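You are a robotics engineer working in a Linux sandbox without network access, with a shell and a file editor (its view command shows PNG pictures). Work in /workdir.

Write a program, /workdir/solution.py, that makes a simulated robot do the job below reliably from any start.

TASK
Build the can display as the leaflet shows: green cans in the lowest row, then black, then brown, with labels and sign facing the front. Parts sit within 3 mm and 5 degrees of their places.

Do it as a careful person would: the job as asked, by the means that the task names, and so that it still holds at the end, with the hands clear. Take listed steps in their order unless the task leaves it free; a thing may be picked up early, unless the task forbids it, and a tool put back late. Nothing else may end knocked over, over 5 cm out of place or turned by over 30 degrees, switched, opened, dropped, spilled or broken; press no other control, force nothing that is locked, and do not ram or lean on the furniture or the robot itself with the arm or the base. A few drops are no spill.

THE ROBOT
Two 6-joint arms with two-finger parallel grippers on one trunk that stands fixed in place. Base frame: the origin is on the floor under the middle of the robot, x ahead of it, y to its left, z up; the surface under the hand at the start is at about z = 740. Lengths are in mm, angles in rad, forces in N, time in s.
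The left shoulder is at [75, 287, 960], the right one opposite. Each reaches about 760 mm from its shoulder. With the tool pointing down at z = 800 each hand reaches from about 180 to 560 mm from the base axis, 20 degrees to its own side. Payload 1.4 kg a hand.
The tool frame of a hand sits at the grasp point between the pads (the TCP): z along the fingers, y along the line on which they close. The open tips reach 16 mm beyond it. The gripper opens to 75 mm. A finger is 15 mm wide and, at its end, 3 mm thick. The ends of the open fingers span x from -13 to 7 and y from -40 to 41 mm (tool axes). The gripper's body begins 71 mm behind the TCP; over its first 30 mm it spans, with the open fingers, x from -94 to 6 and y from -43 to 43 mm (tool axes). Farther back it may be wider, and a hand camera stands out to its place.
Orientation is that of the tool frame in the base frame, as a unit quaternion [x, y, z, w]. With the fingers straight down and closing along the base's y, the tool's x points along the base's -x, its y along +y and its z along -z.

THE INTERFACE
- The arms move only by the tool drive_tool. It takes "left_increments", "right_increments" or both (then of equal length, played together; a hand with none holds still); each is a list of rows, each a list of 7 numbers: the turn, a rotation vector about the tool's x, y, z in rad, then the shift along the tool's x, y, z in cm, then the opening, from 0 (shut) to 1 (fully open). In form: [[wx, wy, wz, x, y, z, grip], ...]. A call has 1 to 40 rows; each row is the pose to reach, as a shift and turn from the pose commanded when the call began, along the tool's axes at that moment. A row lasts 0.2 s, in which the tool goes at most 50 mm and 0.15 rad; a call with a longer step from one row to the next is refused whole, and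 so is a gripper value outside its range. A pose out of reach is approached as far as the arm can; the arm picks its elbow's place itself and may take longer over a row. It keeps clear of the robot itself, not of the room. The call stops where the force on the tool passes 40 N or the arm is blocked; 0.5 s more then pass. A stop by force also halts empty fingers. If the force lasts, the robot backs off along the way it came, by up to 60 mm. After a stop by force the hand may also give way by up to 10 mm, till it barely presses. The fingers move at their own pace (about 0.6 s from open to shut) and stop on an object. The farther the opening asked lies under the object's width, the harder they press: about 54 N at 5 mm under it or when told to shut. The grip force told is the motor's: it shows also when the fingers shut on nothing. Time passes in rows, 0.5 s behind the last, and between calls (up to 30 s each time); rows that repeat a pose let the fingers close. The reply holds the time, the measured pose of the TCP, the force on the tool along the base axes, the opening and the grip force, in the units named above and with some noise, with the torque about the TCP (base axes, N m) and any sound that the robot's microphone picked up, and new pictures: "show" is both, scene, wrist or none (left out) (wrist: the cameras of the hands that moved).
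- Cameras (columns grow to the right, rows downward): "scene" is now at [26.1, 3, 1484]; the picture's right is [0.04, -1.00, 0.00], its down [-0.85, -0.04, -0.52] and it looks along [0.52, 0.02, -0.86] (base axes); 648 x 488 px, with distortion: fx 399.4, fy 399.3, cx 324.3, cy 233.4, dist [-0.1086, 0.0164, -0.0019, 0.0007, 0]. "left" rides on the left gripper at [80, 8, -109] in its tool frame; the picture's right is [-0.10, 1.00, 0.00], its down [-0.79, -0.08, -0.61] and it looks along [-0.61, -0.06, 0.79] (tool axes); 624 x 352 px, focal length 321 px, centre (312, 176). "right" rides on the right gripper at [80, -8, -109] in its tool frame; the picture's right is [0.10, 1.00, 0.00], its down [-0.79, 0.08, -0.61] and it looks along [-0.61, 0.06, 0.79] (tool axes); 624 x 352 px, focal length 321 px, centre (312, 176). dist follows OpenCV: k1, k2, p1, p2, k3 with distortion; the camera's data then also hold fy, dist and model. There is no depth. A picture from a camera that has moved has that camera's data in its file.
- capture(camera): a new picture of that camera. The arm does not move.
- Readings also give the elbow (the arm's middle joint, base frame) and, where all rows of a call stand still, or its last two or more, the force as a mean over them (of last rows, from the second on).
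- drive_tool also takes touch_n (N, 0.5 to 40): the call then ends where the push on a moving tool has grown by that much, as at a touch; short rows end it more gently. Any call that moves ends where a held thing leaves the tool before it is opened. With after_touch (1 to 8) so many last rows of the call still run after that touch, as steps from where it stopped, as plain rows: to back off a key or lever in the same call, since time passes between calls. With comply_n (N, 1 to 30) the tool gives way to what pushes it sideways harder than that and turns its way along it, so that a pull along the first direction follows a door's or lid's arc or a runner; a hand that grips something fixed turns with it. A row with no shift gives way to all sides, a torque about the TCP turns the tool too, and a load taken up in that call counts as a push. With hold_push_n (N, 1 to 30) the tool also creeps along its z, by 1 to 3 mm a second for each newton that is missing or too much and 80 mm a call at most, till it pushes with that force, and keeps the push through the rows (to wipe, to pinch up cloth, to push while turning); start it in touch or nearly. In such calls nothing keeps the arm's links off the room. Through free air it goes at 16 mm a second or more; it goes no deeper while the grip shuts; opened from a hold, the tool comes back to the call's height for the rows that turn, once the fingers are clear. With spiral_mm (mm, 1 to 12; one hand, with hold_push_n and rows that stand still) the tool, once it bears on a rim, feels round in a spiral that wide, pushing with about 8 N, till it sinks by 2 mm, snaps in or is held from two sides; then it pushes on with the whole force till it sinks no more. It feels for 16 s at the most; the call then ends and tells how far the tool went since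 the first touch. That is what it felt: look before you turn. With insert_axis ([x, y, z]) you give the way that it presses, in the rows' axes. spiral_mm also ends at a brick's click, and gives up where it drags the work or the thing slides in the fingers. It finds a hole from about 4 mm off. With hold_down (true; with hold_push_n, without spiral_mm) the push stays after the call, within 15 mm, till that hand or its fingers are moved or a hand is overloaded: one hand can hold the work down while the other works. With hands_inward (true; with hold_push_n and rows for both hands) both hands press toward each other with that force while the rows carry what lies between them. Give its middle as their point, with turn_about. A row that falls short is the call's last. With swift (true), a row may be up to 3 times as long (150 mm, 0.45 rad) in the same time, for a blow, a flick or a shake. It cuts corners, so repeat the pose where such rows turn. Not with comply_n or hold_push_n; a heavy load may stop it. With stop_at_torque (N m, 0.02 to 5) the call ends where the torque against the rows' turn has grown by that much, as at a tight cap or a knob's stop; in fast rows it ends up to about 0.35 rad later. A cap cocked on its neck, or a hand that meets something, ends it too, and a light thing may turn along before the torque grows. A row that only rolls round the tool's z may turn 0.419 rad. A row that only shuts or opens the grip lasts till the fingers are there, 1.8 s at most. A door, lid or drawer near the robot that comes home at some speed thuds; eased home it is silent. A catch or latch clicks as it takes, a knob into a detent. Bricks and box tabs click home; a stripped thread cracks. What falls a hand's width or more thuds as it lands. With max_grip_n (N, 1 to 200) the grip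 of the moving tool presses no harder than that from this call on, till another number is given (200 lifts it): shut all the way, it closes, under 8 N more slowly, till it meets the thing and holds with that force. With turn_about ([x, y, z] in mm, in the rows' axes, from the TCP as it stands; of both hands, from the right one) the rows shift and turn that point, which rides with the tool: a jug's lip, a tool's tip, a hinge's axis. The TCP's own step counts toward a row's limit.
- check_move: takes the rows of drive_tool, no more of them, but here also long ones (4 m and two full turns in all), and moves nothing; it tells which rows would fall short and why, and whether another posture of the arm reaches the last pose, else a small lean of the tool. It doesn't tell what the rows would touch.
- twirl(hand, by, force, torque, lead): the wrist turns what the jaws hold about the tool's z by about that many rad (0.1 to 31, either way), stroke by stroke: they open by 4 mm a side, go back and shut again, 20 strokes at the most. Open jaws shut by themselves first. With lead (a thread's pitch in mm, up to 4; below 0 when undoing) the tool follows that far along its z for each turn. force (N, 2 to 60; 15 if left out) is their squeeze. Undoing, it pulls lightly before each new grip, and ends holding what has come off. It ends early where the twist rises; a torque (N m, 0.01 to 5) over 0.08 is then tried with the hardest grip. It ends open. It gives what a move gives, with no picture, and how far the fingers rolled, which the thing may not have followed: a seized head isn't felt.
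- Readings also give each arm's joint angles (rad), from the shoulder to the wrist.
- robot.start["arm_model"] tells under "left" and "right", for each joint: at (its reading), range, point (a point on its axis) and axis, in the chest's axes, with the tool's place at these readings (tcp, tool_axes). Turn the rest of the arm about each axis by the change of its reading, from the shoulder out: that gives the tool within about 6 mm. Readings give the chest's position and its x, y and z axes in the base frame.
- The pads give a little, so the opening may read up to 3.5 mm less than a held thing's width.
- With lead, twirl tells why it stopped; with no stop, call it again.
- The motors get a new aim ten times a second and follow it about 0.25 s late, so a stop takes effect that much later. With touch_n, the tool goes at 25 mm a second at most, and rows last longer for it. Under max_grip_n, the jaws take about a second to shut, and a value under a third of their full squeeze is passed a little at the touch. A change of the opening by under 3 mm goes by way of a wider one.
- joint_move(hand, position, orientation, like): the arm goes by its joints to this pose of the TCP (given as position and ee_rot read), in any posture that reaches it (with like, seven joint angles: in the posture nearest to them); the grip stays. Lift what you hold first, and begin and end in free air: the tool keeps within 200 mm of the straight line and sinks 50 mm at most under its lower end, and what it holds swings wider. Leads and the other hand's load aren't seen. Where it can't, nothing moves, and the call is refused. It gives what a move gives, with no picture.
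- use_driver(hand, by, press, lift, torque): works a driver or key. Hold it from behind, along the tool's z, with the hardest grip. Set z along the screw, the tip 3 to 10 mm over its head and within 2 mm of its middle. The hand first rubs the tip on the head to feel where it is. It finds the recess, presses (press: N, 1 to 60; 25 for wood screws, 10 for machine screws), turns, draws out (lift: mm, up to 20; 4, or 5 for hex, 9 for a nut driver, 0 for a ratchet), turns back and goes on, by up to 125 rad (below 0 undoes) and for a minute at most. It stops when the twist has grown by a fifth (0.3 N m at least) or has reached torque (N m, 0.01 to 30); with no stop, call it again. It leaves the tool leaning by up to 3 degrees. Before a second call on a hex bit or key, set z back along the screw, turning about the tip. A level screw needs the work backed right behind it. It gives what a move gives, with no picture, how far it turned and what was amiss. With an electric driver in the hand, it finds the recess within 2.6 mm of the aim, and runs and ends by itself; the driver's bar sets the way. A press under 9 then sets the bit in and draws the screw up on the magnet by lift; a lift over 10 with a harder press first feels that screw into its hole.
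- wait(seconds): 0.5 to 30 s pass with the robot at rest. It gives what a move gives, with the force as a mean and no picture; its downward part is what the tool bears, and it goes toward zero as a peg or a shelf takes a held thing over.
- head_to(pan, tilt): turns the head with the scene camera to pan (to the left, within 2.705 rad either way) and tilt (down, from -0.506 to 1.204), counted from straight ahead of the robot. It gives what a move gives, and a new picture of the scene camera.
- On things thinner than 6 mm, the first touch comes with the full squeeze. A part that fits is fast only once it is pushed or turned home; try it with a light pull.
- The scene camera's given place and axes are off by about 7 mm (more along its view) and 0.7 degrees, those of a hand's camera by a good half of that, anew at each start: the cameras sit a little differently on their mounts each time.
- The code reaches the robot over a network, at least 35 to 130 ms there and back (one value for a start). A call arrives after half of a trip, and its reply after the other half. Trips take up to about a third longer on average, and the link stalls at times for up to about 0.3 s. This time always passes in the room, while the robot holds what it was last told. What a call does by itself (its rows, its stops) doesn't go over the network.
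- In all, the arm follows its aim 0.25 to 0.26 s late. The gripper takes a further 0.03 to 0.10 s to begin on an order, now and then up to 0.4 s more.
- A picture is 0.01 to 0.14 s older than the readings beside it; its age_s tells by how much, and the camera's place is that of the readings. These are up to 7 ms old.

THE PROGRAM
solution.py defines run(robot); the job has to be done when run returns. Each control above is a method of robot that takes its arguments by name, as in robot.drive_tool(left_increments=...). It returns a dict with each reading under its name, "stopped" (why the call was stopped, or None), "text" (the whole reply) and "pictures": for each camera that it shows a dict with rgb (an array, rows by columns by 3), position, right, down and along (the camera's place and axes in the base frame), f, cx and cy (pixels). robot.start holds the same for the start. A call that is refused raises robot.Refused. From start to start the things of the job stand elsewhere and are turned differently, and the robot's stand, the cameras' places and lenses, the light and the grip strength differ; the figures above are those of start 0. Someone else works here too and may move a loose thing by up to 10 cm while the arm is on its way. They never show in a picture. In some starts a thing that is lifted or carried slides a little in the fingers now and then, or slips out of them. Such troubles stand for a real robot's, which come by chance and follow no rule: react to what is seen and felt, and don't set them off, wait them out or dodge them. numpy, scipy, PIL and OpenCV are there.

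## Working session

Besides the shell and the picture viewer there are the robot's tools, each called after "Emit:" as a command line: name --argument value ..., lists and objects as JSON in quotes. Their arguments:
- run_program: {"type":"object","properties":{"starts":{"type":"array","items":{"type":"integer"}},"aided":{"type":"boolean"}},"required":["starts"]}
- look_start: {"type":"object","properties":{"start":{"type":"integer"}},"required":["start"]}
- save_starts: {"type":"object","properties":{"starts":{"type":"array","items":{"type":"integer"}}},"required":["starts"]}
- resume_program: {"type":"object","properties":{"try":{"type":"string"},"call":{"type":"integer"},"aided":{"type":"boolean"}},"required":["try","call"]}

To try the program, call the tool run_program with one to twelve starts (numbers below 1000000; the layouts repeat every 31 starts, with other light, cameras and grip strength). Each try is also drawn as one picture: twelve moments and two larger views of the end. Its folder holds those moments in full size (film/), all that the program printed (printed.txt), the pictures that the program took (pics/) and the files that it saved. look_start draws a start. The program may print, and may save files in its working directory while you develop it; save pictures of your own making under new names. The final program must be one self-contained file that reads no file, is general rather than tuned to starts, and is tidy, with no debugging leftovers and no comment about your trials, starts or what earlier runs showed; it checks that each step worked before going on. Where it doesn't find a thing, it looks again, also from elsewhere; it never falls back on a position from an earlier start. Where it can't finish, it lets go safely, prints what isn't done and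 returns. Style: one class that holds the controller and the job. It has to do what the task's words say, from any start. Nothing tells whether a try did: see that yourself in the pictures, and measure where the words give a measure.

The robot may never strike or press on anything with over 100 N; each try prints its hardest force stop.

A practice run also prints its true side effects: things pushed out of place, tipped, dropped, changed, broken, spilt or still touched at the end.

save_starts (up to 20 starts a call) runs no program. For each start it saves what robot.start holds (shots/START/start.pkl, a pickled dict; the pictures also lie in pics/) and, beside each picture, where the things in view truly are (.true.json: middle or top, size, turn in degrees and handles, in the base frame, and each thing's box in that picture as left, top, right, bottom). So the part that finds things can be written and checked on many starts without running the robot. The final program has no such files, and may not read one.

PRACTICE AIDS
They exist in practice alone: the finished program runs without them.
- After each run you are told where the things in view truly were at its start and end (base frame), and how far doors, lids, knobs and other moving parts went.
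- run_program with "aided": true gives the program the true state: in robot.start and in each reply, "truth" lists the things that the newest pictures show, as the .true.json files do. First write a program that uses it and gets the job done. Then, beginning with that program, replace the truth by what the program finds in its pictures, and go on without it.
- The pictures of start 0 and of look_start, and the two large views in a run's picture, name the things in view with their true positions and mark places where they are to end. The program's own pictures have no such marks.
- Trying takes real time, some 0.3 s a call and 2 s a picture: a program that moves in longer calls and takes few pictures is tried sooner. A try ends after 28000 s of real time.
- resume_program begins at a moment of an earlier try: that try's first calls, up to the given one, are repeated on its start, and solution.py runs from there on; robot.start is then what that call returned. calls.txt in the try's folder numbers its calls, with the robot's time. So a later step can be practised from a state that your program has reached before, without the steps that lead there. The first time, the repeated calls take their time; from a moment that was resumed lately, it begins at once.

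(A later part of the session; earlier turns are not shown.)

```bash
cd /workdir; ls; wc -l src/*.py; cat dev/s.sh dev/mk.sh
```

```text
__pycache__
dev
pics
runs
shots
solution.py
src
src_bak1
src_bak2
src_bak3
src_bak4
start0
   109 src/a_geo.py
   114 src/b_arm.py
   215 src/c_shapes.py
   108 src/c_work.py
   244 src/d_vision.py
    96 src/d_words.py
   460 src/e_est.py
   303 src/f_move.py
   171 src/g_plan.py
   564 src/h_job.py
     4 src/z_run.py
  2388 total
s () 
{ 
    sed 's/  */ /g; s/\.0,/,/g; s/\.0\]/]/g' runs/$1/log.txt | awk -v a=$2 -v b=$3 '{n=substr($1,2)+0} n>=a&&n<=b' | cut -c1-${4:-190}
}
#!/bin/bash
# usage: mk.sh 'python code defining main(b) [and SNAP]'
cd /workdir; { cat src/*.py dev/harness.py; echo "$1"; } > solution.py; python3 -m py_compile solution.py
```

```bash
cd /workdir; cat src/h_job.py
```

```text
    # ---- finding the parts

    def overview(self):
        """Finds the room and the parts from the head. Tells whether the base and its sides are among them."""
        for pan, tilt in ((0.0, 1.02), (-0.35, 1.0), (0.35, 1.0), (0.0, 1.02)):
            self.turn_head(pan, tilt)
            view = self.overhead()
            self.discover(view)
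            if pan == 0 and len(self.of_kind('base', 'side')) == 3:
                self.map_room(view)
                self.base, = self.of_kind('base')
                for place in self.places:
                    place.parent = self.base
                self.backdrop = self.look(self.head).image
                return True
        return False

    def survey(self, hand, *kinds):
        """Looks at parts through a hand's camera, which also calibrates the arm. Tells whether all are found."""
        self.forget_strays()
        found = self.known(*kinds)
        points = self.points_of(found) if found else np.array([(450.0, 330 * hand.side, TABLE)])
        self.park(self.other(hand))
        if len(found) < sum(STOCK[kind] for kind in kinds):
            self.discover(self.peek(hand, points + self.random.normal(0, (90, 90, 0))) or self.look(self.head))
            return False
        self.peek(hand, points, count=2)
        for part in found:
            if part.shape.marks is not None and (hand is self.left or part is not self.base):
                self.find_front(part)
        return True

    def forget_strays(self):
        """Takes cans and shelves for lost once they have twice not been where they should."""
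        for part in self.loose('can', 'long row', 'short row'):
            part.lost = part.misses >= 2

    def turn_head(self, pan, tilt):
        self.take_readings(self.robot.head_to(pan=pan, tilt=tilt))
        self.loosen(self.head, spread(1.0, 0.2))

    def map_room(self, view):
        """Notes the table's edges, the wall, the leaflet, the other goods and the panels' rest."""
        room, camera = self.room, self.where(view)
        room.parent, room.pose = Record(parent=None, pose=view.pose, slot=view.slot), inverse(camera)
        room.front, room.left, leaflet = find_room(view, camera)
        goods = min([self.where(can)[Y, 3] for can in self.of_kind('can')], default=-470.0)
        room.solids = solids_of([((-400, room.left + 10, 0), (1200, 1200, 2000)),
                                 ((150, -1000, 0), (900, goods - 46, TABLE + 28)),
                                 ((150, -1000, 0), (900, goods - 85, TABLE + 110))], shift())
        if leaflet is not None:
            room.solids += solids_of([((0, -LEAFLET_HALF, 0), (160, LEAFLET_HALF, LEAFLET_HEIGHT))], leaflet)
        panels = self.of_kind('side', 'sign')
        middle = min((self.where(side) for side in self.of_kind('side')), key=lambda t: t[Y, 3])
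        room.rest = solids_of([((-90, -60, 0), (90, 60, 20))], flat(*middle[:2, 3], yaw_of(middle)))
        for panel in panels:
            panel.home = self.where(panel)
            self.loosen(panel, spread((15, 1, 0), (0, 0, 0.5)))

    def points_of(self, parts):
        return np.vstack([apply(self.where(part), part.shape.hull[::3]) for part in parts])

    def find_front(self, part):
        """Looks at a part from one side and the other till its print has told which way it faces."""
        for attempt in range(6):
            if part.front > SURE_OF_FRONT and part.top > SURE_OF_TOP:
                return
            t = self.where(part) @ spin(Z, np.pi * (attempt % 2))
            hand = self.hands[(attempt // 2 + int(t[Y, 3] - 200 * t[Y, Y] < 0)) % 2]
            self.park(self.other(hand))
            if part.shape.round:
                self.peek(hand, self.points_of([part]), unit(self.where(part)[:3, 3] - hand.arm.root) * (-1, -1, 0))
            else:
                self.peek(hand, apply(t, part.shape.marks), -t[:3, Y])

    def refind(self, view, part, reach):
        """Looks for a part that stands elsewhere than it did, within so many mm. Tells whether it was found."""
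        near = self.where(part)[:2, 3]
        low, high = np.maximum(near - reach, (150, -650)), np.minimum(near + reach, (820, 650))
        for fit in self.search(view, part.shape, REST_FLOOR if part.shape.pale else TABLE, low, high, 1, part):
            if fit.share > (0.68 if part.fallen else 0.58):
                gap = yaw_of(self.where(part)) - yaw_of(fit.place)
                turn = spin(Z, (gap - wrap(gap, np.pi)) * part.shape.symmetric)
                self.put(part, None, fit.place @ turn, self.standing_doubt(part.shape, 5, 3))
                self.take_up(part)
                fit = self.fit_part(view, part)
                if fit and fit.good:
                    self.take_fit(view, part, fit)
                    self.read_print(view, part)
                return True
        return False

    def take_up(self, part):
        """Keeps track again of a part that has moved, and trusts less what was read on it."""
        part.lost, part.misses, part.label = False, 0, 0 * part.label
        part.front *= 0.3 * part.shape.symmetric
        part.tones = [(green, brown, 0.3 * worth) for green, brown, worth in part.tones]

    def lose(self, part):
        """Takes a part to have fallen, any way up."""
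        part.lost = part.fallen = True
        part.front, part.top = 0.0, 0.1 if part.shape.round else FREE

    def check_room(self):
        """Looks from the head for loose parts that have fallen or that someone has moved."""
        for part in self.parts:
            if part.lost:
                self.locate(part)
        view = self.look(self.head)
        missed = [self.parts[number] for number in view.missed if self.parts[number].parent is None]
        for part in [part for part in missed if not self.refind(view, part, 130) and part.misses > 1]:
            self.locate(part)
        return view

    def overhead(self):
        """The head's view with both arms out of the way."""
        for hand in self.hands:
            self.park(hand)
        return self.look(self.head)

    def close_up(self, part, t):
        """The nearer hand's view of the room that a part takes at t, if it can get one."""
        hand = self.left if t[Y, 3] > 0 else self.right
        self.park(self.other(hand))
        return self.peek(hand, apply(t, part.shape.hull[::3]))

    def locate(self, part):
        """Makes sure where a part is, looking from one place after another and ever farther round."""
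        for attempt in range(2 * part.lost if part.fallen else 6):
            view = self.close_up(part, self.where(part)) if attempt % 3 else self.overhead()
            if view and (part.number in view.seen or self.refind(view, part, 130 if attempt < 3 else 700)):
                return
        if part is self.base or not self.recover(part):
            raise RuntimeError(f'a {part.shape.kind} is not to be found')

    def recover(self, part):
        """Looks for a part that may have fallen: the head gives hints, and a hand looks closer at each."""
        self.lose(part)
        overhead, last, hints, best = self.overhead(), self.where(part), [], (0.58, None)
        for t in self.fallen_poses([overhead], part, last, 250 if part.shape.round else 130):
            if all(norm(apply(t - other, part.shape.middle)) > 50 for other, _ in hints):
                hints.append((t, 50))
        for hint, reach in hints[:3] + [(shift(*self.random.normal(0, (50, 50, 0))) @ last, 130)]:
            close = self.close_up(part, hint)
            if close:
                best = max(best, self.find_fallen(overhead, close, part, hint, reach), key=lambda entry: entry[0])
                part.pose = last
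            if best[0] > 0.75:
                break
        if best[1] is not None:
            self.suppose(part, best[1])
            self.take_up(part)
            self.close_up(part, best[1])
        return not part.lost

    # ---- handling one part

    def reach_for(self, hand, part, grasp):
        """Brings the open fingers round a part, guided by the hand's camera, and shuts them on it."""
        grasps, planned = GRASPS[part.shape.kind], self.where(part)
        tool = grasps.tools[grasp]
        self.park(self.other(hand))
        self.set_grip(hand, grasps.openings[grasp])
        self.travel(hand, backed(planned @ tool))
        for _ in range(2):
            view = self.look(hand)
            if part.number not in view.seen and not self.refind(view, part, 130):
                self.locate(part)
                raise RuntimeError(f'a {part.shape.kind} was not where it had been')
            moved = offset(planned @ tool, self.where(part) @ tool)
            if norm(moved[:3]) > 30 or norm(moved[3:]) > 12 * RAD:
                raise RuntimeError(f'a {part.shape.kind} was not as it had been')
            above = backed(self.where(part) @ tool)
            if norm(offset(self.where(hand), above)[:3]) < 5:
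                break
            self.glide(hand, [above])
            self.line_up(hand, above, shift(), PINCH_WEIGHTS)
        self.glide(hand, [backed(self.where(part) @ tool, 19)], 12)
        if part is self.base:
            self.enter_slot(hand, tool)
        deeper = 6 if part.shape.pale and grasps.widths[grasp] > 15 else min(self.setbacks, 3)
        self.glide(hand, [shift(z=-deeper) @ self.where(part) @ tool], 6, free=False)
        self.drive(hand, [hand.aim] * 3, [0.0] * 3)
        hand.width = hand.opening
        if not -5 < hand.opening - grasps.widths[grasp] < 3.5:
            self.set_grip(hand, grasps.openings[grasp])
            self.glide(hand, [backed(self.where(hand))], 12)
            self.loosen(part, self.standing_doubt(part.shape, 5, 4))
            raise RuntimeError(f'the fingers shut to {hand.width:.0f} mm, not on the {part.shape.kind}')

    def enter_slot(self, hand, pinch):
        """Lowers the tip of one finger into a slot of the base."""
        rim = shift(z=PINCH_DEPTH) @ pinch @ shift(y=self.random.uniform(-1, 1) * min(0.5 * self.setbacks, 1.8))
        for _ in range(2):
            self.look(hand)
            touch, sink = self.line_up(hand, self.where(self.base) @ rim, shift(z=TIP), PINCH_WEIGHTS, 6)
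        self.follow(hand, [touch, touch + 5 * sink], free=False)

    def pick(self, hand, part, grasp, lift=LIFT):
        self.reach_for(hand, part, grasp)
        tool, meant = self.relation(part, hand)[0], GRASPS[part.shape.kind].tools[grasp]
        across = unit(tool[:3, Y] * (1, 1, 0)) if part.shape.round and abs(meant[Z, Y]) < 0.5 else meant[:3, Y]
        centring = (meant - tool)[:3, 3] @ across * EY, np.cross(tool[:3, Y], across) @ tool[:3, :3]
        self.put(part, hand, inverse(tool @ nudge(np.concatenate(centring))), spread(0.6, 0.7))
        hand.held, part.label = part, 0.3 * part.label
        if self.in_groove(part):
            part.home = self.relation(self.room, part)[0]
        self.rise(hand, lift)
        self.watch(hand)

    def in_groove(self, part):
        t = self.relation(self.room, part)[0]
        return part.shape.pale and abs(offset(part.home, t)[Y]) < 20 and tilt_of(t) < 15 * RAD

    def rise(self, hand, height):
        """Lifts the hand straight up, and again if what it holds has kept it back."""
        goal = shift(z=height) @ self.where(hand)
        for _ in range(4):
            self.glide(hand, [goal], 6)
            if self.where(hand)[Z, 3] > goal[Z, 3] - 4:
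                break

    def check_hold(self, hand):
        if hand.held is not None and hand.opening < hand.width - 3:
            self.attach(hand.held, None)
            self.lose(hand.held)
            hand.held = None
            self.set_grip(hand, min(hand.width + 10, FULL_OPENING))
        if hand.held is None:
            raise RuntimeError(f'a part slipped out of the {hand.name} hand')

    def watch(self, hand, *cameras):
        """Checks that a part is still in the fingers and sees how it sits there, first through these cameras."""
        self.check_hold(hand)
        part = hand.held
        for mm, degrees in ((1.0, 1.2), (7.0, 10.0)):
            slip = adjoint(inverse(part.pose)) * spread((mm, 0.1, mm), (degrees / 10, degrees, degrees / 10))
            self.covariance[np.ix_(part.slot, part.slot)] += slip @ slip.T
            views = [self.look(camera) for camera in (*cameras, hand)]
            shares = [share for view in views for other, share in view.odd if other is part]
            if part.number not in views[0].missed and any([part.number in view.seen for view in views] + [max(shares, default=0) > 0.7]):
                break

    def let_go(self, hand):
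        """Opens the fingers and draws the hand back."""
        part = hand.held
        self.attach(part, None)
        self.loosen(part, spread(2.0, 2.0))
        hand.held = None
        self.set_grip(hand, min(hand.width + (13 if part.shape.round else 22), FULL_OPENING))
        self.glide(hand, [backed(self.where(hand))], 12)

    def set_down(self, hand, spot):
        part = hand.held
        self.travel(hand, shift(z=LIFT) @ spot @ inverse(part.pose))
        self.watch(hand)
        self.glide(hand, [shift(z=z) @ spot @ inverse(part.pose) for z in (6, -2)], 5, free=False)
        self.let_go(hand)
        if tilt_of(spot) < TOPPLED:
            self.lay_flat(part, 0.3)
        self.look(hand)

    def shunt(self, part, spot):
        """Takes a part to another spot on the table."""
        cost, hand, grasp, _ = self.plan(part, [spot], for_good=False)
        if np.isinf(cost):
            raise RuntimeError(f'a {part.shape.kind} cannot be moved aside')
        sliding = self.in_groove(part)
        self.pick(hand, part, grasp, 2.0 if sliding else LIFT)
        if sliding:
            self.glide(hand, [shift(z=z) @ spot @ inverse(part.pose) for z in (2, -1)], free=False)
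            self.let_go(hand)
            self.look(hand)
        else:
            self.set_down(hand, spot)

    def miss(self, part, place):
        """How far a part's underside is beside and above its place (mm), and how far it faces aside (degrees)."""
        t = inverse(place.pose) @ self.relation(place.parent, part)[0]
        feet = part.shape.hull[part.shape.hull[:, Z] < 0.5]
        off = apply(t @ spin(Z, -yaw_of(t)) if part.shape.round else t, feet) - feet
        return norm(off[:, :2]).max(), off[:, Z].max(), abs(yaw_of(t)) / RAD

    def tools_at(self, hand, place, poses):
        """The poses of the tool that put the held part at these poses, seen from a place."""
        return self.where(place.parent) @ place.pose @ poses @ inverse(hand.held.pose)

    def work_in(self, hand, place, stray):
        """One try at the way into a place, watched by the other hand. Tells whether the part went home."""
        part, way, other = hand.held, WAYS_IN[place.kind], self.other(hand)
        for _ in range(2):
            self.watch(hand, other)
            toe = part.pose @ shift(*way.toe)
            touch, sink = self.line_up(hand, self.tools_at(hand, place, stray @ way.touch), toe, way.weights, way.hover)
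        for phase in way.phases:
            stops = self.joints_for(hand, self.tools_at(hand, place, phase.poses))[0]
            pushes = phase.pushes @ (self.where(place.parent) @ place.pose)[:3, :3].T
            if phase is way.phases[0]:
                stops, pushes = np.vstack([[touch + way.dive * sink] * 2, stops[1:]]), np.vstack([NONE, pushes])
            self.press(hand, stops, pushes, apply(part.pose, way.toe))
            self.loosen(self.base, spread((0.2, 0.2, 0), (0, 0, 0.05)))
            self.watch(hand, other)
            if apply(inverse(place.pose) @ self.relation(place.parent, part)[0], way.toe)[Z] > phase.under:
                return False
        beside, above, _ = self.miss(part, place)
        return beside < 5 and above < way.phases[-1].under

    def insert(self, hand, place):
        """Works the held part into its place, and tries again while it does not go home."""
        over, posted = over_place(place.kind), False
        for attempt in range(TRIES):
            try:
                if attempt:
                    self.rise(hand, max((self.tools_at(hand, place, over) - self.where(hand))[Z, 3], 0))
                if posted:
                    self.glide(hand, [self.tools_at(hand, place, over)])
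                else:
                    self.park(self.other(hand))
                    self.travel(hand, self.tools_at(hand, place, over))
                    self.take_post(self.other(hand), hand.held)
                posted = attempt % 4 < 3
                if self.work_in(hand, place, shift(*self.random.normal(0, min(0.2 * attempt, 1.2), 2))):
                    return
            except RuntimeError as setback:
                print('Setback:', setback)
                posted = False
                self.check_hold(hand)
        raise RuntimeError(f'the {place.name} did not go in')

    # ---- the job

    def drag(self, hand, grasp, way):
        """Slides the pinched base along a way, watching how it turns in the fingers.

        The soft arm is asked for the table's friction and for what it falls behind on top.
        """
        base = self.base
        pinch, poses = self.relation(base, hand)[0], np.array([self.where(base), *way])
        steps = np.array([(*(b - a)[:2, 3], wrap(yaw_of(b) - yaw_of(a)) * BASE_GYRATION) for a, b in zip(poses, poses[1:])])
        poses, rub = poses[1:], -BASE_DRAG * unit(steps)
        forces = rub * (1, 1, 0)
        moments = rub * EZ * BASE_GYRATION + np.cross((poses - poses @ pinch)[:, :3, 3], forces) * EZ
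        slip, behind = shift(), np.zeros(6)
        self.attach(base, hand)
        try:
            for first in [*range(0, len(way), 3), len(way) - 1]:
                rows = slice(first, first + 3)
                path = self.joints_for(hand, poses[rows] @ slip @ pinch)[0]
                self.drive(hand, self.aims_for(hand, path, np.c_[forces, moments][rows]) + behind)
                behind = np.clip(behind + 0.5 * (path[-1] - self.true_joints(hand)), -0.2, 0.2)
                play = adjoint(shift(*pinch[:3, 3])) * spread((0.5, 2, 1), (1, 1, 3))
                self.covariance[np.ix_(base.slot, base.slot)] += play @ play.T
                seen = base.number in self.look(hand).seen
                self.lay_flat(base, 0.7)
                t = self.relation(base, hand)[0] @ inverse(pinch)
                slip = flat(*t[:2, 3], yaw_of(t), 0)
                astray = norm(self.where(base)[:3, 3] - poses[rows][-1, :3, 3])
                if not seen or astray > 25 or abs(yaw_of(slip)) > 16 * RAD or hand.opening < hand.width - 3:
                    break
        finally:
            self.attach(base, None)
            self.set_grip(hand, GRASPS['base'].openings[grasp])
            self.glide(hand, [shift(z=HOVER) @ self.where(hand)], 12)
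            t = self.where(base)
            self.put(base, None, flat(*t[:2, 3], yaw_of(t)), self.standing_doubt(base.shape, 6, 2.5))
        self.look(hand)

    def lay_flat(self, part, within):
        t = self.where(part)
        self.pin(None, part, flat(*t[:2, 3], yaw_of(t)), spread((FREE, FREE, within), (within, within, FREE)))

    def set_base(self):
        """One step towards a base that stands near and faces the robot. Tells whether it does."""
        if self.base.number not in self.check_room().seen:
            self.locate(self.base)
        options = []
        for margin, penalty in ((24, 0), (14, 0.8), (7, 3), (2, 6)):
            ways, end = self.base_ways(margin)
            if end is None:
                raise RuntimeError('there is no room for the base')
            miss = offset(end, self.where(self.base))
            if abs(miss[X]) < 25 and abs(miss[Y]) < 17 and abs(miss[5]) < 3.5 * RAD:
                return True
            for way in ways:
                grown = self.base.shape.boxes + np.outer((-1, 1), (0.7 * margin,) * 3)
                zone = [solid for t in way[::-1] for solid in solids_of(grown, t)]
                options.append((len(self.in_zone(zone)) + len(way) / 25 + penalty, way, zone))
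        for _, way, zone in sorted(options, key=lambda option: option[0]):
            moves = self.plan_clearing(zone + self.solids([self.base]))
            if moves is None:
                continue
            for part, spot in moves:
                self.shunt(part, spot)
            hand, grasp, count = self.plan_stroke(way)
            if count:
                self.reach_for(hand, self.base, grasp)
                self.drag(hand, grasp, way[:count])
                return False
        raise RuntimeError('the base cannot be turned')

    def fill(self, place):
        """One step towards a filled place. Tells whether it is filled."""
        self.check_room()
        parts = [part for part in self.loose(place.kind) if place.colour is None or self.colour_of(part) == place.colour]
        if not parts:
            raise RuntimeError(f'no part is left for the {place.name}')
        goal = self.where(self.base) @ place.pose
        goals = [goal, goal @ spin(Z, np.pi)] if place.kind.endswith('row') else [goal]
        parts.sort(key=lambda part: (not part.fallen, norm(self.where(part)[:3, 3] - goal[:3, 3])))
        if place.kind == 'side' or parts[0].fallen or norm(self.where(parts[0])[:3, 3] - goal[:3, 3]) < 35:
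            parts = parts[:1]
        for part in parts if place.kind in ('sign', 'can') else ():
            self.find_front(part)
        if place.kind == 'can' and (parts[0].top < 0 or tilt_of(self.where(parts[0])) > TOPPLED):
            self.stand_up(parts[0])
            return False
        plans = [(*self.plan(part, goals, for_good=True), part) for part in parts]
        cost, hand, grasp, end, part = min(plans, key=lambda plan: plan[0])
        if cost > GOOD_PLAN:
            spots = [(*self.find_spot(other, self.display_zone(), goals), other) for other in parts]
            detour, spot, other = min(spots, key=lambda entry: entry[0])
            if detour < 2 * cost - GOOD_PLAN:
                self.shunt(other, spot)
                return False
        if np.isinf(cost):
            self.make_way(parts)
            return False
        self.pick(hand, part, grasp)
        self.turn_belief(part, inverse(end) @ goal)
        self.insert(hand, place)
        self.let_go(hand)
        return self.accept(part, place, hand)

    def stand_up(self, can):
        """One step towards a fallen can that stands on its foot. If need be it is laid down more handily first."""
        for lying in (can.top < 0, True):
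            spot = self.find_spot(can, self.display_zone(), lying=lying)[1]
            if spot is not None:
                return self.shunt(can, spot)
        self.make_way([can])

    def display_zone(self):
        return solids_of([((-160, -200, 0), (160, 140, 200))], self.where(self.base))

    def make_way(self, parts):
        """Moves aside what keeps the hand from one of these parts."""
        for part in parts:
            zone = self.zone_for(part)
            for other in self.in_zone(zone) if zone else ():
                spot = None if other is part else self.find_spot(other, zone + self.display_zone())[1]
                if spot is not None:
                    return self.shunt(other, spot)
        raise RuntimeError(f'no {parts[0].shape.kind} is within reach')

    def accept(self, part, place, hand):
        """Takes a part to be in its place if the cameras show that it is."""
        seen = self.look(self.other(hand)).seen + self.look(hand).seen
        for attempt in range(3):
            if attempt:
                self.loosen(part, spread(1.5, 2.0) * attempt)
                view = self.peek(hand, self.points_of([part]))
                seen = view.seen if view else []
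            if part.number in seen and self.sits(part, place):
                place.part, part.place = part, place
                self.attach(part, self.base)
                play = spread((0.6, 0.6, 0.4), (0.4, 0.4, FREE if part.shape.round else 0.3))
                self.pin(self.base, part, place.pose, play)
                return True
        return False

    def sits(self, part, place):
        beside, above, turn = self.miss(part, place)
        right = place.colour is None or (self.colour_of(part) == place.colour and part.top > 0)
        return right and beside < 3.5 and above < 3.0 and turn < 3.2

    def inspect(self):
        """Looks over the sign and the cans, which the rest carries, and gives up those that are not right."""
        doubted = [place for place in self.places if place.kind in ('sign', 'can')]
        for hand in (*self.hands, *self.hands):
            for place in doubted:
                self.loosen(place.part, spread(1.0, 1.0))
            self.park(self.other(hand))
            points = self.points_of([place.part for place in doubted])
            views = [self.peek(hand, points, -self.where(self.base)[:3, Y]) for _ in range(2)]
            seen = [number for view in views if view for number in view.seen]
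            doubted = [place for place in doubted if place.part.number not in seen or not self.sits(place.part, place)]
            if not doubted:
                return True
        for place in doubted:
            part, place.part = place.part, None
            self.attach(part, None)
            self.loosen(part, spread(4.0, 4.0))
            part.place = None
        return False

    def free_hands(self):
        """Sets down what a hand still holds, where it can be taken again."""
        for hand in self.hands:
            part = hand.held
            if part is None:
                continue
            self.watch(hand)
            self.rise(hand, LIFT)
            if part.shape.pale and hand.width < 15:
                self.insert(hand, Record(name='panel', kind='side', parent=self.room, pose=part.home))
                self.let_go(hand)
                continue
            self.park(self.other(hand))
            spots = self.free_spots(part, self.display_zone())
            spots = spots[self.joints_for(hand, spots @ inverse(part.pose))[1] > 0.1][:300]
            if not len(spots):
                raise RuntimeError(f'there is no room to set a {part.shape.kind} down')
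            above = self.joints_for(hand, shift(z=LIFT) @ spots @ inverse(part.pose))[0]
            self.set_down(hand, spots[self.clearance(hand, above, self.obstacles()).argmax()])

    def stand_down(self, hand):
        """Lowers what a hand holds till it rests on something, lets go and takes the hand out of the way."""
        if hand.held is not None:
            hull = apply(self.where(hand.held), hand.held.shape.hull) - np.arange(400)[:, None, None] * EZ
            gaps = np.minimum(distances(hull, self.obstacles()), hull[..., Z] - TABLE).min(axis=1)
            self.glide(hand, [shift(z=-np.argmax(gaps < 0)) @ self.where(hand)], 5, free=False)
            self.let_go(hand)
        self.park(hand)
        return True

    def persist(self, step, *arguments):
        """Repeats a step of the job till it tells that it is done."""
        self.setbacks, self.shyness = 0, 0.0
        for _ in range(ATTEMPTS):
            try:
                if step != self.stand_down:
                    self.free_hands()
                if step(*arguments):
                    return
                self.setbacks = 0
            except (RuntimeError, self.robot.Refused) as setback:
                print('Setback:', setback)
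                self.setbacks += 1
        raise TimeoutError

    def explore(self):
        self.persist(self.overview)
        for hand, *kinds in ((self.right, 'base'), (self.right, 'side', 'sign'), (self.right, 'can'),
                             (self.left, 'long row', 'short row'), (self.left, 'base')):
            self.persist(self.survey, hand, *kinds)

    def complete(self):
        """Fills the empty places in the leaflet's order. Tells whether the display is right then."""
        for place in self.places:
            if place.part is None:
                self.persist(self.fill, place)
        return self.inspect()

    def build(self):
        with suppress(TimeoutError):
            self.explore()
            self.persist(self.set_base)
            self.persist(self.complete)
        for hand in sorted(self.hands, key=lambda hand: hand.held is None):
            with suppress(TimeoutError):
                self.persist(self.stand_down, hand)
        missing = [place.name for place in self.places if place.part is None]
        print('Not done: ' + ', '.join(missing) if missing else 'The display is built.')
```

```bash
cd /workdir; cat src/c_work.py src/g_plan.py
```

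```text
# ------------------------------------------------------------------ where parts go and how they are taken

def make_places():
    """The places of the display in the base's frame, in the leaflet's order."""
    def place(name, kind, t, colour=None):
        return Record(name=name, kind=kind, pose=t, colour=colour, part=None, parent=None)

    floor, rows = BASE_TOP - SLOT_DEPTH, list(zip(('lowest', 'middle', 'top'), ('long row', 'long row', 'short row'), STEPS))
    places = [place(f'{name} side', 'side', flat(x, 0, np.pi / 2, floor)) for name, x in (('left', -SLOT_X), ('right', SLOT_X))]
    places += [place(f'{name} shelf', kind, shift(0, y, floor + z)) for name, kind, (y, z) in rows]
    places.append(place('sign', 'sign', shift(0, POST_X, floor + POST_TOP - POST_NOTCH - SIGN_NOTCH)))
    for (name, kind, (y, z)), colour in list(zip(rows, ROW_COLOURS))[::-1]:
        places += [place(f'{colour} can {i + 1} of the {name} row', 'can', shift(x, y, floor + z + SHELF_TOP - WELL_DEPTH), colour)
                   for i, x in enumerate(WELLS[kind])]
    return places


def pinches(spots, headings, tilts, width, play, by_tips=False, best_tilt=0):
    """Rows of (tool pose, width, opening, cost). A spot is the TCP, or the lowest point of the tips, and a cost."""
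    rows = []
    for (x, y, z, cost), heading, tilt in product(spots, headings, np.array(tilts) * RAD):
        z += (TIP * np.cos(tilt) + 5.5 * abs(np.sin(tilt))) * by_tips
        tool = shift(x, y, z) @ spin(Z, heading * RAD) @ spin(Y, -tilt) @ DOWN
        rows.append((tool, width, min(width + 2 * play, FULL_OPENING), cost + (8 if best_tilt else 2) * (tilt - best_tilt * RAD) ** 2))
    return rows


def make_grasps(kind):
    if kind == 'base':
        rows = pinches([(x, y, BASE_TOP - PINCH_DEPTH, abs(y) / 100) for x in (-127.5, 127.5) for y in range(-80, 81, 40)],
                       (90, -90), (10, 20, 30, 40, 50), 15, 3.3, by_tips=True, best_tilt=40)
    elif kind == 'side':
        rows = pinches([(33, 0, 70, 0), (55, 0, 68, 0.7)], (0,), range(20, 66, 5), 9, 14)
        rows += pinches([(93, 0, 140, 3)], (0, 180), range(0, 50, 10), 9, 14)
        for face in (1, -1):
            across_post = pinches([(POST_X, face * z, -1, 3) for z in (115, 140)] + [(POST_X, face * 115, -3, 3.6)],
                                  (90, -90), range(-40, 41, 10), 24, 10, by_tips=True)
            rows += [(spin(X, face * np.pi / 2) @ tool, *rest) for tool, *rest in across_post]
    elif kind == 'sign':
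        rows = pinches([(x, 0, 44, abs(x) / 25) for x in range(-80, 81, 20)], (0, 180), range(0, 56, 5), 5, 16)
    elif kind == 'can':
        rows = pinches([(0, 0, 38, 0), (0, 0, 46, 0.8)], range(0, 360, 10), range(0, 51, 10), 53, 11)
        rows += pinches([(0, 0, 32, WEB_COST)], range(0, 360, 15), (-115, -90, -70, -60, -50, -40, 70, 90, 115), 53, 11)
        by_ends = pinches([(0, CAN_TOP / 2, 4, 2 * WEB_COST)], (0, 180), (0,), CAN_TOP, 10)
        rows += [(spin(Z, turn * RAD) @ STANDING @ tool, *rest) for turn in range(0, 360, 15) for tool, *rest in by_ends]
    else:
        wells = np.array(WELLS[kind])
        rows = pinches([(x, 0, 2.5, abs(x) / 25) for x in (0, 20, -20, 45, -45)], (0, 180), range(-20, 51, 10), 60, 8, by_tips=True)
        rows += pinches([(x, 0, SHELF_TOP - WELL_DEPTH - 1, WEB_COST) for x in (wells[1:] + wells[:-1]) / 2],
                        (90, -90), range(-10, 51, 10), wells[1] - wells[0] - 53.6, 10, by_tips=True)
    return Record(**{key: np.array(column) for key, column in zip(('tools', 'widths', 'openings', 'costs'), zip(*rows))})


WEB_COST, PINCH_DEPTH = 5.0, 12.0
PINCH_WEIGHTS = np.array([0.3, 0.9, 0.3, 20, 10, 20])
GRASPS = {kind: make_grasps(kind) for kind in SHAPES}
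HOVER, LIFT = 48.0, 25.0


def backed(tools, far=HOVER):
    """The tool poses from which a grasp is approached: above it and behind it."""
    result = np.array(tools)
    result[..., :3, 3] += far * unit(EZ - result[..., :3, Z])
    return result


def way_in(kind):
    """How a part is worked into its place, which is the origin.

    It comes askew with its toe first, which finds the opening and leads the rest. A step is a pose
    and a push at the toe. The first is where the part would touch the rim: it is lined up hovering
    over that, and dives a little farther. After each phase of steps the toe must be under a height.
    The weights tell how much each shift and turn matters at the touch.
    """
    def step(at, push=(0, 0, 0), roll=0, pitch=0):
        return shift(*at) @ about(toe, spin(Y, pitch * RAD) @ spin(X, roll * RAD)), push

    def phase(under, *steps):
        return Record(under=under, poses=np.array([t for t, _ in steps]), pushes=np.array([push for _, push in steps], float))

    if kind == 'side':
        toe, top, hover, dive, weights = (-105, 0, 0), SLOT_DEPTH, 10, 4, (0.3, 0.7, 1, 15, 25, 50)
        phases = [phase(top - 3, step((9, 2.3, top), (0, -1.0, 0), 12, -5), step((8, 0, top - 9), (0, -0.6, -0.5), 0, -5)),
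                  phase(8.0, step((-1, 0, 3), (-1.0, 0, -0.5), 0, -5), step((-1, 0, 2), (-1.0, 0, -0.5), 0, -1),
                        step((0, 0, -1), (-0.3, 0, -1)))]
    elif kind == 'sign':
        toe, top, hover, dive, weights = (0, 0, 0), POST_NOTCH, 10, 5, (1, 0.5, 1, 15, 70, 80)
        phases = [phase(top + SIGN_NOTCH - 2, step((0, 1.5, top + SIGN_NOTCH), roll=12)),
                  phase(top - 3, step((0, 2.5, top - 3), roll=12), step((0, 2.5, top - 3), (0, -1.0, -0.5), 12),
                        step((0, 0, top - 9), (0, -0.7, -1), 1)),
                  phase(4.5, step((0, 0, -1), (0, 0, -1)))]
    elif kind == 'can':
        toe, hover, dive, weights = (CAN_RADIUS, 0, 0), 9, 3, (0.5, 0.8, 1, 15, 15, 25)
        phases = [phase(3.5, step((-4, 0, 2), (0.8, 0, 0), pitch=8), step((1, 0, -2), (0.6, 0, -1)), step((0, 0, -2), (0, 0, -1)))]
    else:
        toe, hover, dive, weights = (0, 0, 0), 6, 7, (0.8, 1, 1, 15, 35, 115)
        phases = [phase(PEG_HEIGHT - 0.8, step((0, 0, PEG_HEIGHT))), phase(7.0, step((0, 0, 5), (0, 0, -0.7)), step((0, 0, -1), (0, 0, -1.5)))]
    return Record(toe=toe, hover=hover, dive=dive, weights=np.array(weights), phases=phases, touch=phases[0].poses[0])


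WAYS_IN = {kind: way_in(kind) for kind in SHAPES}


def over_place(kind):
    """The pose of a part, seen from its place, at which its way in begins."""
    return shift(0, 0 if kind == 'side' else -14, 22) @ WAYS_IN[kind].touch

    # ---- planning: grasps, free spots and the base's way

    def loose(self, *kinds):
        return [part for part in self.of_kind(*kinds) if part.place is None and not part.lost]

    def grasp_costs(self, hand, part, t, among=None, solids=None, placing=False):
        """What each grasp of a part costs with the part at t; infinite if the hand cannot take it."""
        grasps = GRASPS[part.shape.kind]
        costs = np.full(len(grasps.costs), np.inf)
        chosen = np.arange(len(costs)) if among is None else np.flatnonzero(np.isfinite(among))
        tools = t @ grasps.tools[chosen]
        if placing:
            lifted = t @ np.array([[over_place(part.shape.kind)], [WAYS_IN[part.shape.kind].touch]]) @ grasps.tools[chosen]
        else:
            lifted = [shift(z=LIFT) @ tools]
        joints, leeway = self.joints_for(hand, np.array([tools, backed(tools, HOVER / 2), backed(tools), *lifted]))
        leeway = leeway.min(axis=0) - part.shape.round * (np.abs(tools[:, Z, Y]) > 0.2)
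        chosen, joints, leeway = chosen[leeway > 0.02], joints[:, leeway > 0.02], leeway[leeway > 0.02]
        if len(chosen):
            openings = np.minimum(grasps.openings, grasps.widths + 12) if placing else grasps.openings
            centres, radii = arm_balls(self.links(hand, joints), openings[chosen])
            gaps = distances(centres, self.obstacles(part) if solids is None else solids)
            own = distances(centres[:3, :, FINGERS:], solids_of(part.shape.boxes, t, part.shape.round))
            gaps[:3, :, FINGERS:] = np.minimum(gaps[:3, :, FINGERS:], own)
            gaps[..., FINGERS:] = np.minimum(gaps, centres[..., Z] - TABLE)[..., FINGERS:] - 3
            gaps = (gaps - radii).min(axis=(0, 2))
            strain = 0.12 / (leeway + 0.04) + 18 / np.maximum(gaps, 1) + 0.5 * np.abs(joints[0, :, 4] - np.pi / 2) ** 2
            whim = self.random.exponential(0.3 * self.setbacks, len(chosen))
            costs[chosen] = np.where(gaps > 1.5, grasps.costs[chosen] + strain + whim, np.inf)
        return costs

    def plan(self, part, goals, for_good):
        """The cheapest way to take a part straight to one of the goals: (cost, hand, grasp, goal)."""
        best = (np.inf, None, None, None)
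        for hand in self.hands:
            here = self.grasp_costs(hand, part, self.where(part))
            if for_good:
                here[GRASPS[part.shape.kind].costs >= WEB_COST] = np.inf
            for goal in goals:
                total = here + self.grasp_costs(hand, part, goal, here, placing=for_good)
                if total.min() < best[0]:
                    best = (total.min(), hand, total.argmin(), goal)
        return best

    def free_spots(self, part, zone, lying=False):
        """Poses where a part would rest clear of the others and of a zone. A panel stays in its groove or lies on the base."""
        here, count = self.where(part), 30000
        if self.in_groove(part):
            return np.array([self.where(self.room) @ part.home @ shift(x) for x in range(-60, 61, 10)])
        spots = spin(Z, self.random.uniform(-np.pi, np.pi, count))
        if part.shape.pale:
            spots[:, :3, 3] = apply(self.where(self.base), self.random.normal((0, 0, BASE_TOP + 4.5), (30, 30, 0), (count, 3)))
            spots, zone = spots @ spin(X, self.random.choice((-0.5, 0.5), count) * np.pi) @ shift(*-part.shape.middle), []
        else:
            spots[:, :3, 3] = self.random.uniform((240, -480, TABLE), (680, 560, TABLE), (count, 3))
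            near = self.random.normal(0, (60, 40, 0.3), (count * 2 // 3, 3)) * self.random.uniform(0.2, 1.5, (count * 2 // 3, 1))
            spots[:len(near), :2, 3] = here[:2, 3] + near[:, :2]
            if not part.shape.round:
                spots[:len(near), :2, :2] = spin(Z, yaw_of(here) + near[:, 2])[:, :2, :2]
        if lying:
            spots = spots @ shift(z=CAN_RADIUS) @ STANDING @ spin(Z, self.random.uniform(-np.pi, np.pi, count))
        grid = FLOOR_PLAN + 10 * EZ
        others = self.solids([other for other in self.known(*STOCK) if other is not part and other is not self.base])
        space = np.min([distances(grid, others + self.in_room(self.room.rest)) - (26 if part.shape.round else 18),
                        distances(grid, zone) - 3, distances(grid, self.in_room(self.room.solids)) - 4,
                        apply(inverse(self.where(self.room)), grid)[..., X] - self.room.front - 8], axis=0)
        for point in part.shape.hull:
            spots = spots[space[cells_of(apply(spots, [point])[:, 0])] > 0]
        return spots

    def find_spot(self, part, zone, goals=None, lying=False):
        """A free spot that a part can be taken to, and from which it can go on to a goal if any are given."""
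        grasps, start = GRASPS[part.shape.kind], self.where(part)
        here = [self.grasp_costs(hand, part, start) for hand in self.hands]
        there = [np.min([self.grasp_costs(hand, part, goal, placing=True) for goal in goals], axis=0) if goals
                 else np.zeros_like(grasps.costs) for hand in self.hands]
        there = np.where(grasps.costs < WEB_COST, there, np.inf)
        if np.isinf(here).all() or np.isinf(there).all():
            return np.inf, None
        spots = self.free_spots(part, zone, lying)
        moved = norm(spots[:, :3, 3] - start[:3, 3]) + (0 if part.shape.round else 60) * norm(spots[:, :3, X] - start[:3, X])
        reach = np.min([norm(spots[:, :2, 3] - hand.arm.root[:2]) for hand in self.hands], axis=0)
        effort = (moved + 3 * np.maximum(reach - 450, 0)) / 100
        order = np.argsort(effort + self.random.exponential(0.3, len(spots)))
        solids, found = self.obstacles(part), []
        for i in np.concatenate([order[:20], order[20:400:10], order[400::max(len(order) // 40, 1)]]):
            costs = [self.grasp_costs(hand, part, spots[i], np.minimum(a, b), solids) for hand, a, b in zip(self.hands, here, there)]
            total = np.min(np.add(here, costs)) + np.min(there + costs) + effort[i]
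            if np.isfinite(total):
                found.append((total, spots[i]))
            if len(found) == 8:
                break
        return min(found, key=lambda entry: entry[0], default=(np.inf, None))

    def in_zone(self, zone):
        return [part for part in self.loose('long row', 'short row', 'can')
                if distances(apply(self.where(part), part.shape.hull), zone).min() < 0]

    def plan_clearing(self, zone):
        """The moves, as (part, spot), that empty a zone, or None."""
        waiting, moves = self.in_zone(zone), []
        real = [(part, part.pose) for part in waiting]
        while waiting:
            found = ((part, self.find_spot(part, zone)[1]) for part in waiting)
            part, spot = next(((part, spot) for part, spot in found if spot is not None), (None, None))
            if part is None:
                break
            part.pose = spot
            waiting.remove(part)
            moves.append((part, spot))
        for part, t in real:
            part.pose = t
        return None if waiting else moves

    def zone_for(self, part):
        """The room that a hand needs to take a part that others hem in."""
        solids, best = self.obstacles(*self.loose('long row', 'short row', 'can')), (np.inf, None)
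        for hand in self.hands:
            costs = self.grasp_costs(hand, part, self.where(part), solids=solids)
            for grasp in np.argsort(costs)[:min(30, np.isfinite(costs).sum())]:
                tool = self.where(part) @ GRASPS[part.shape.kind].tools[grasp]
                zone = solids_of([((-45, -48, -70), (10, 48, TIP)), ((55, -30, -150), (118, 30, -88))], tool)
                best = min(best, (costs[grasp] + 5 * len(self.in_zone(zone)), zone), key=lambda entry: entry[0])
        return best[1]

    def base_ways(self, margin):
        """Ways, as lists of poses, on which the base can slide to its place and face the robot."""
        base = self.base
        fixed = self.obstacles(base, *self.of_kind('long row', 'short row'))
        start = self.where(base)
        (x0, y0), yaw = start[:2, 3], yaw_of(start)

        def gap(poses):
            return distances(apply(np.array(poses), base.shape.hull), fixed).min()

        def rightmost(x, yaws, least):
            return next((y for y in np.arange(BASE_SPOT[Y], 330, 3.0) if gap([flat(x, y, a) for a in yaws]) > least), None)

        near = max(BASE_SPOT[X], apply(self.where(self.room), (self.room.front, 100, TABLE))[X] + 122)
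        end, turn = rightmost(near, [FACING], 16), wrap(FACING - yaw)
        ways = []
        for turn in [turn] + [turn - np.sign(turn) * 2 * np.pi] * int(abs(turn) > 2.7):
            for x in near + np.array([0, 40, 80, 120]):
                y = rightmost(x, yaw + turn * np.linspace(0, 1, 25), margin)
                for first in ([], [(x0, y, yaw)], [(x, y0, yaw)]) if None not in (y, end) else ():
                    stops = np.array([(x0, y0, yaw), *first, (x, y, yaw), (x, y, yaw + turn), (near, end, yaw + turn)])
                    way = [flat(*stop) for a, b in zip(stops, stops[1:])
                           for stop in np.linspace(a, b, int(norm((b - a) * (1, 1, 170)) / 12 + 1.8))[1:]]
                    if way and gap(way) > min(gap([start]) - 2, margin - 3, 12):
                        ways.append(way)
                        break
        return ways, None if end is None else flat(near, end, FACING)

    def plan_stroke(self, way):
        """The hand and grasp that take the base farthest along a way, and how many poses that is."""
        base = self.base
        solids, best = self.obstacles(base) + solids_of(TRUNK[:1], shift(33 + self.shyness)), (-np.inf, None, None, 0)
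        for hand in self.hands:
            alive = worst = self.grasp_costs(hand, base, self.where(base), solids=solids)
            last = None
            for count, t in enumerate(way, 1):
                rolls = self.joints_for(hand, t @ GRASPS['base'].tools)[0][:, 5]
                alive = self.grasp_costs(hand, base, t, alive, solids)
                alive[(np.abs(rolls) > 1.85) | (np.abs(rolls - (rolls if last is None else last)) > 1)] = np.inf
                worst, last = np.maximum(worst, alive), rolls
                if np.isinf(worst).all():
                    break
                merit = count - 2 * worst.min() + 8 * (count == len(way))
                best = max(best, (merit, hand, worst.argmin(), count), key=lambda entry: entry[0])
        return best[1:]
```

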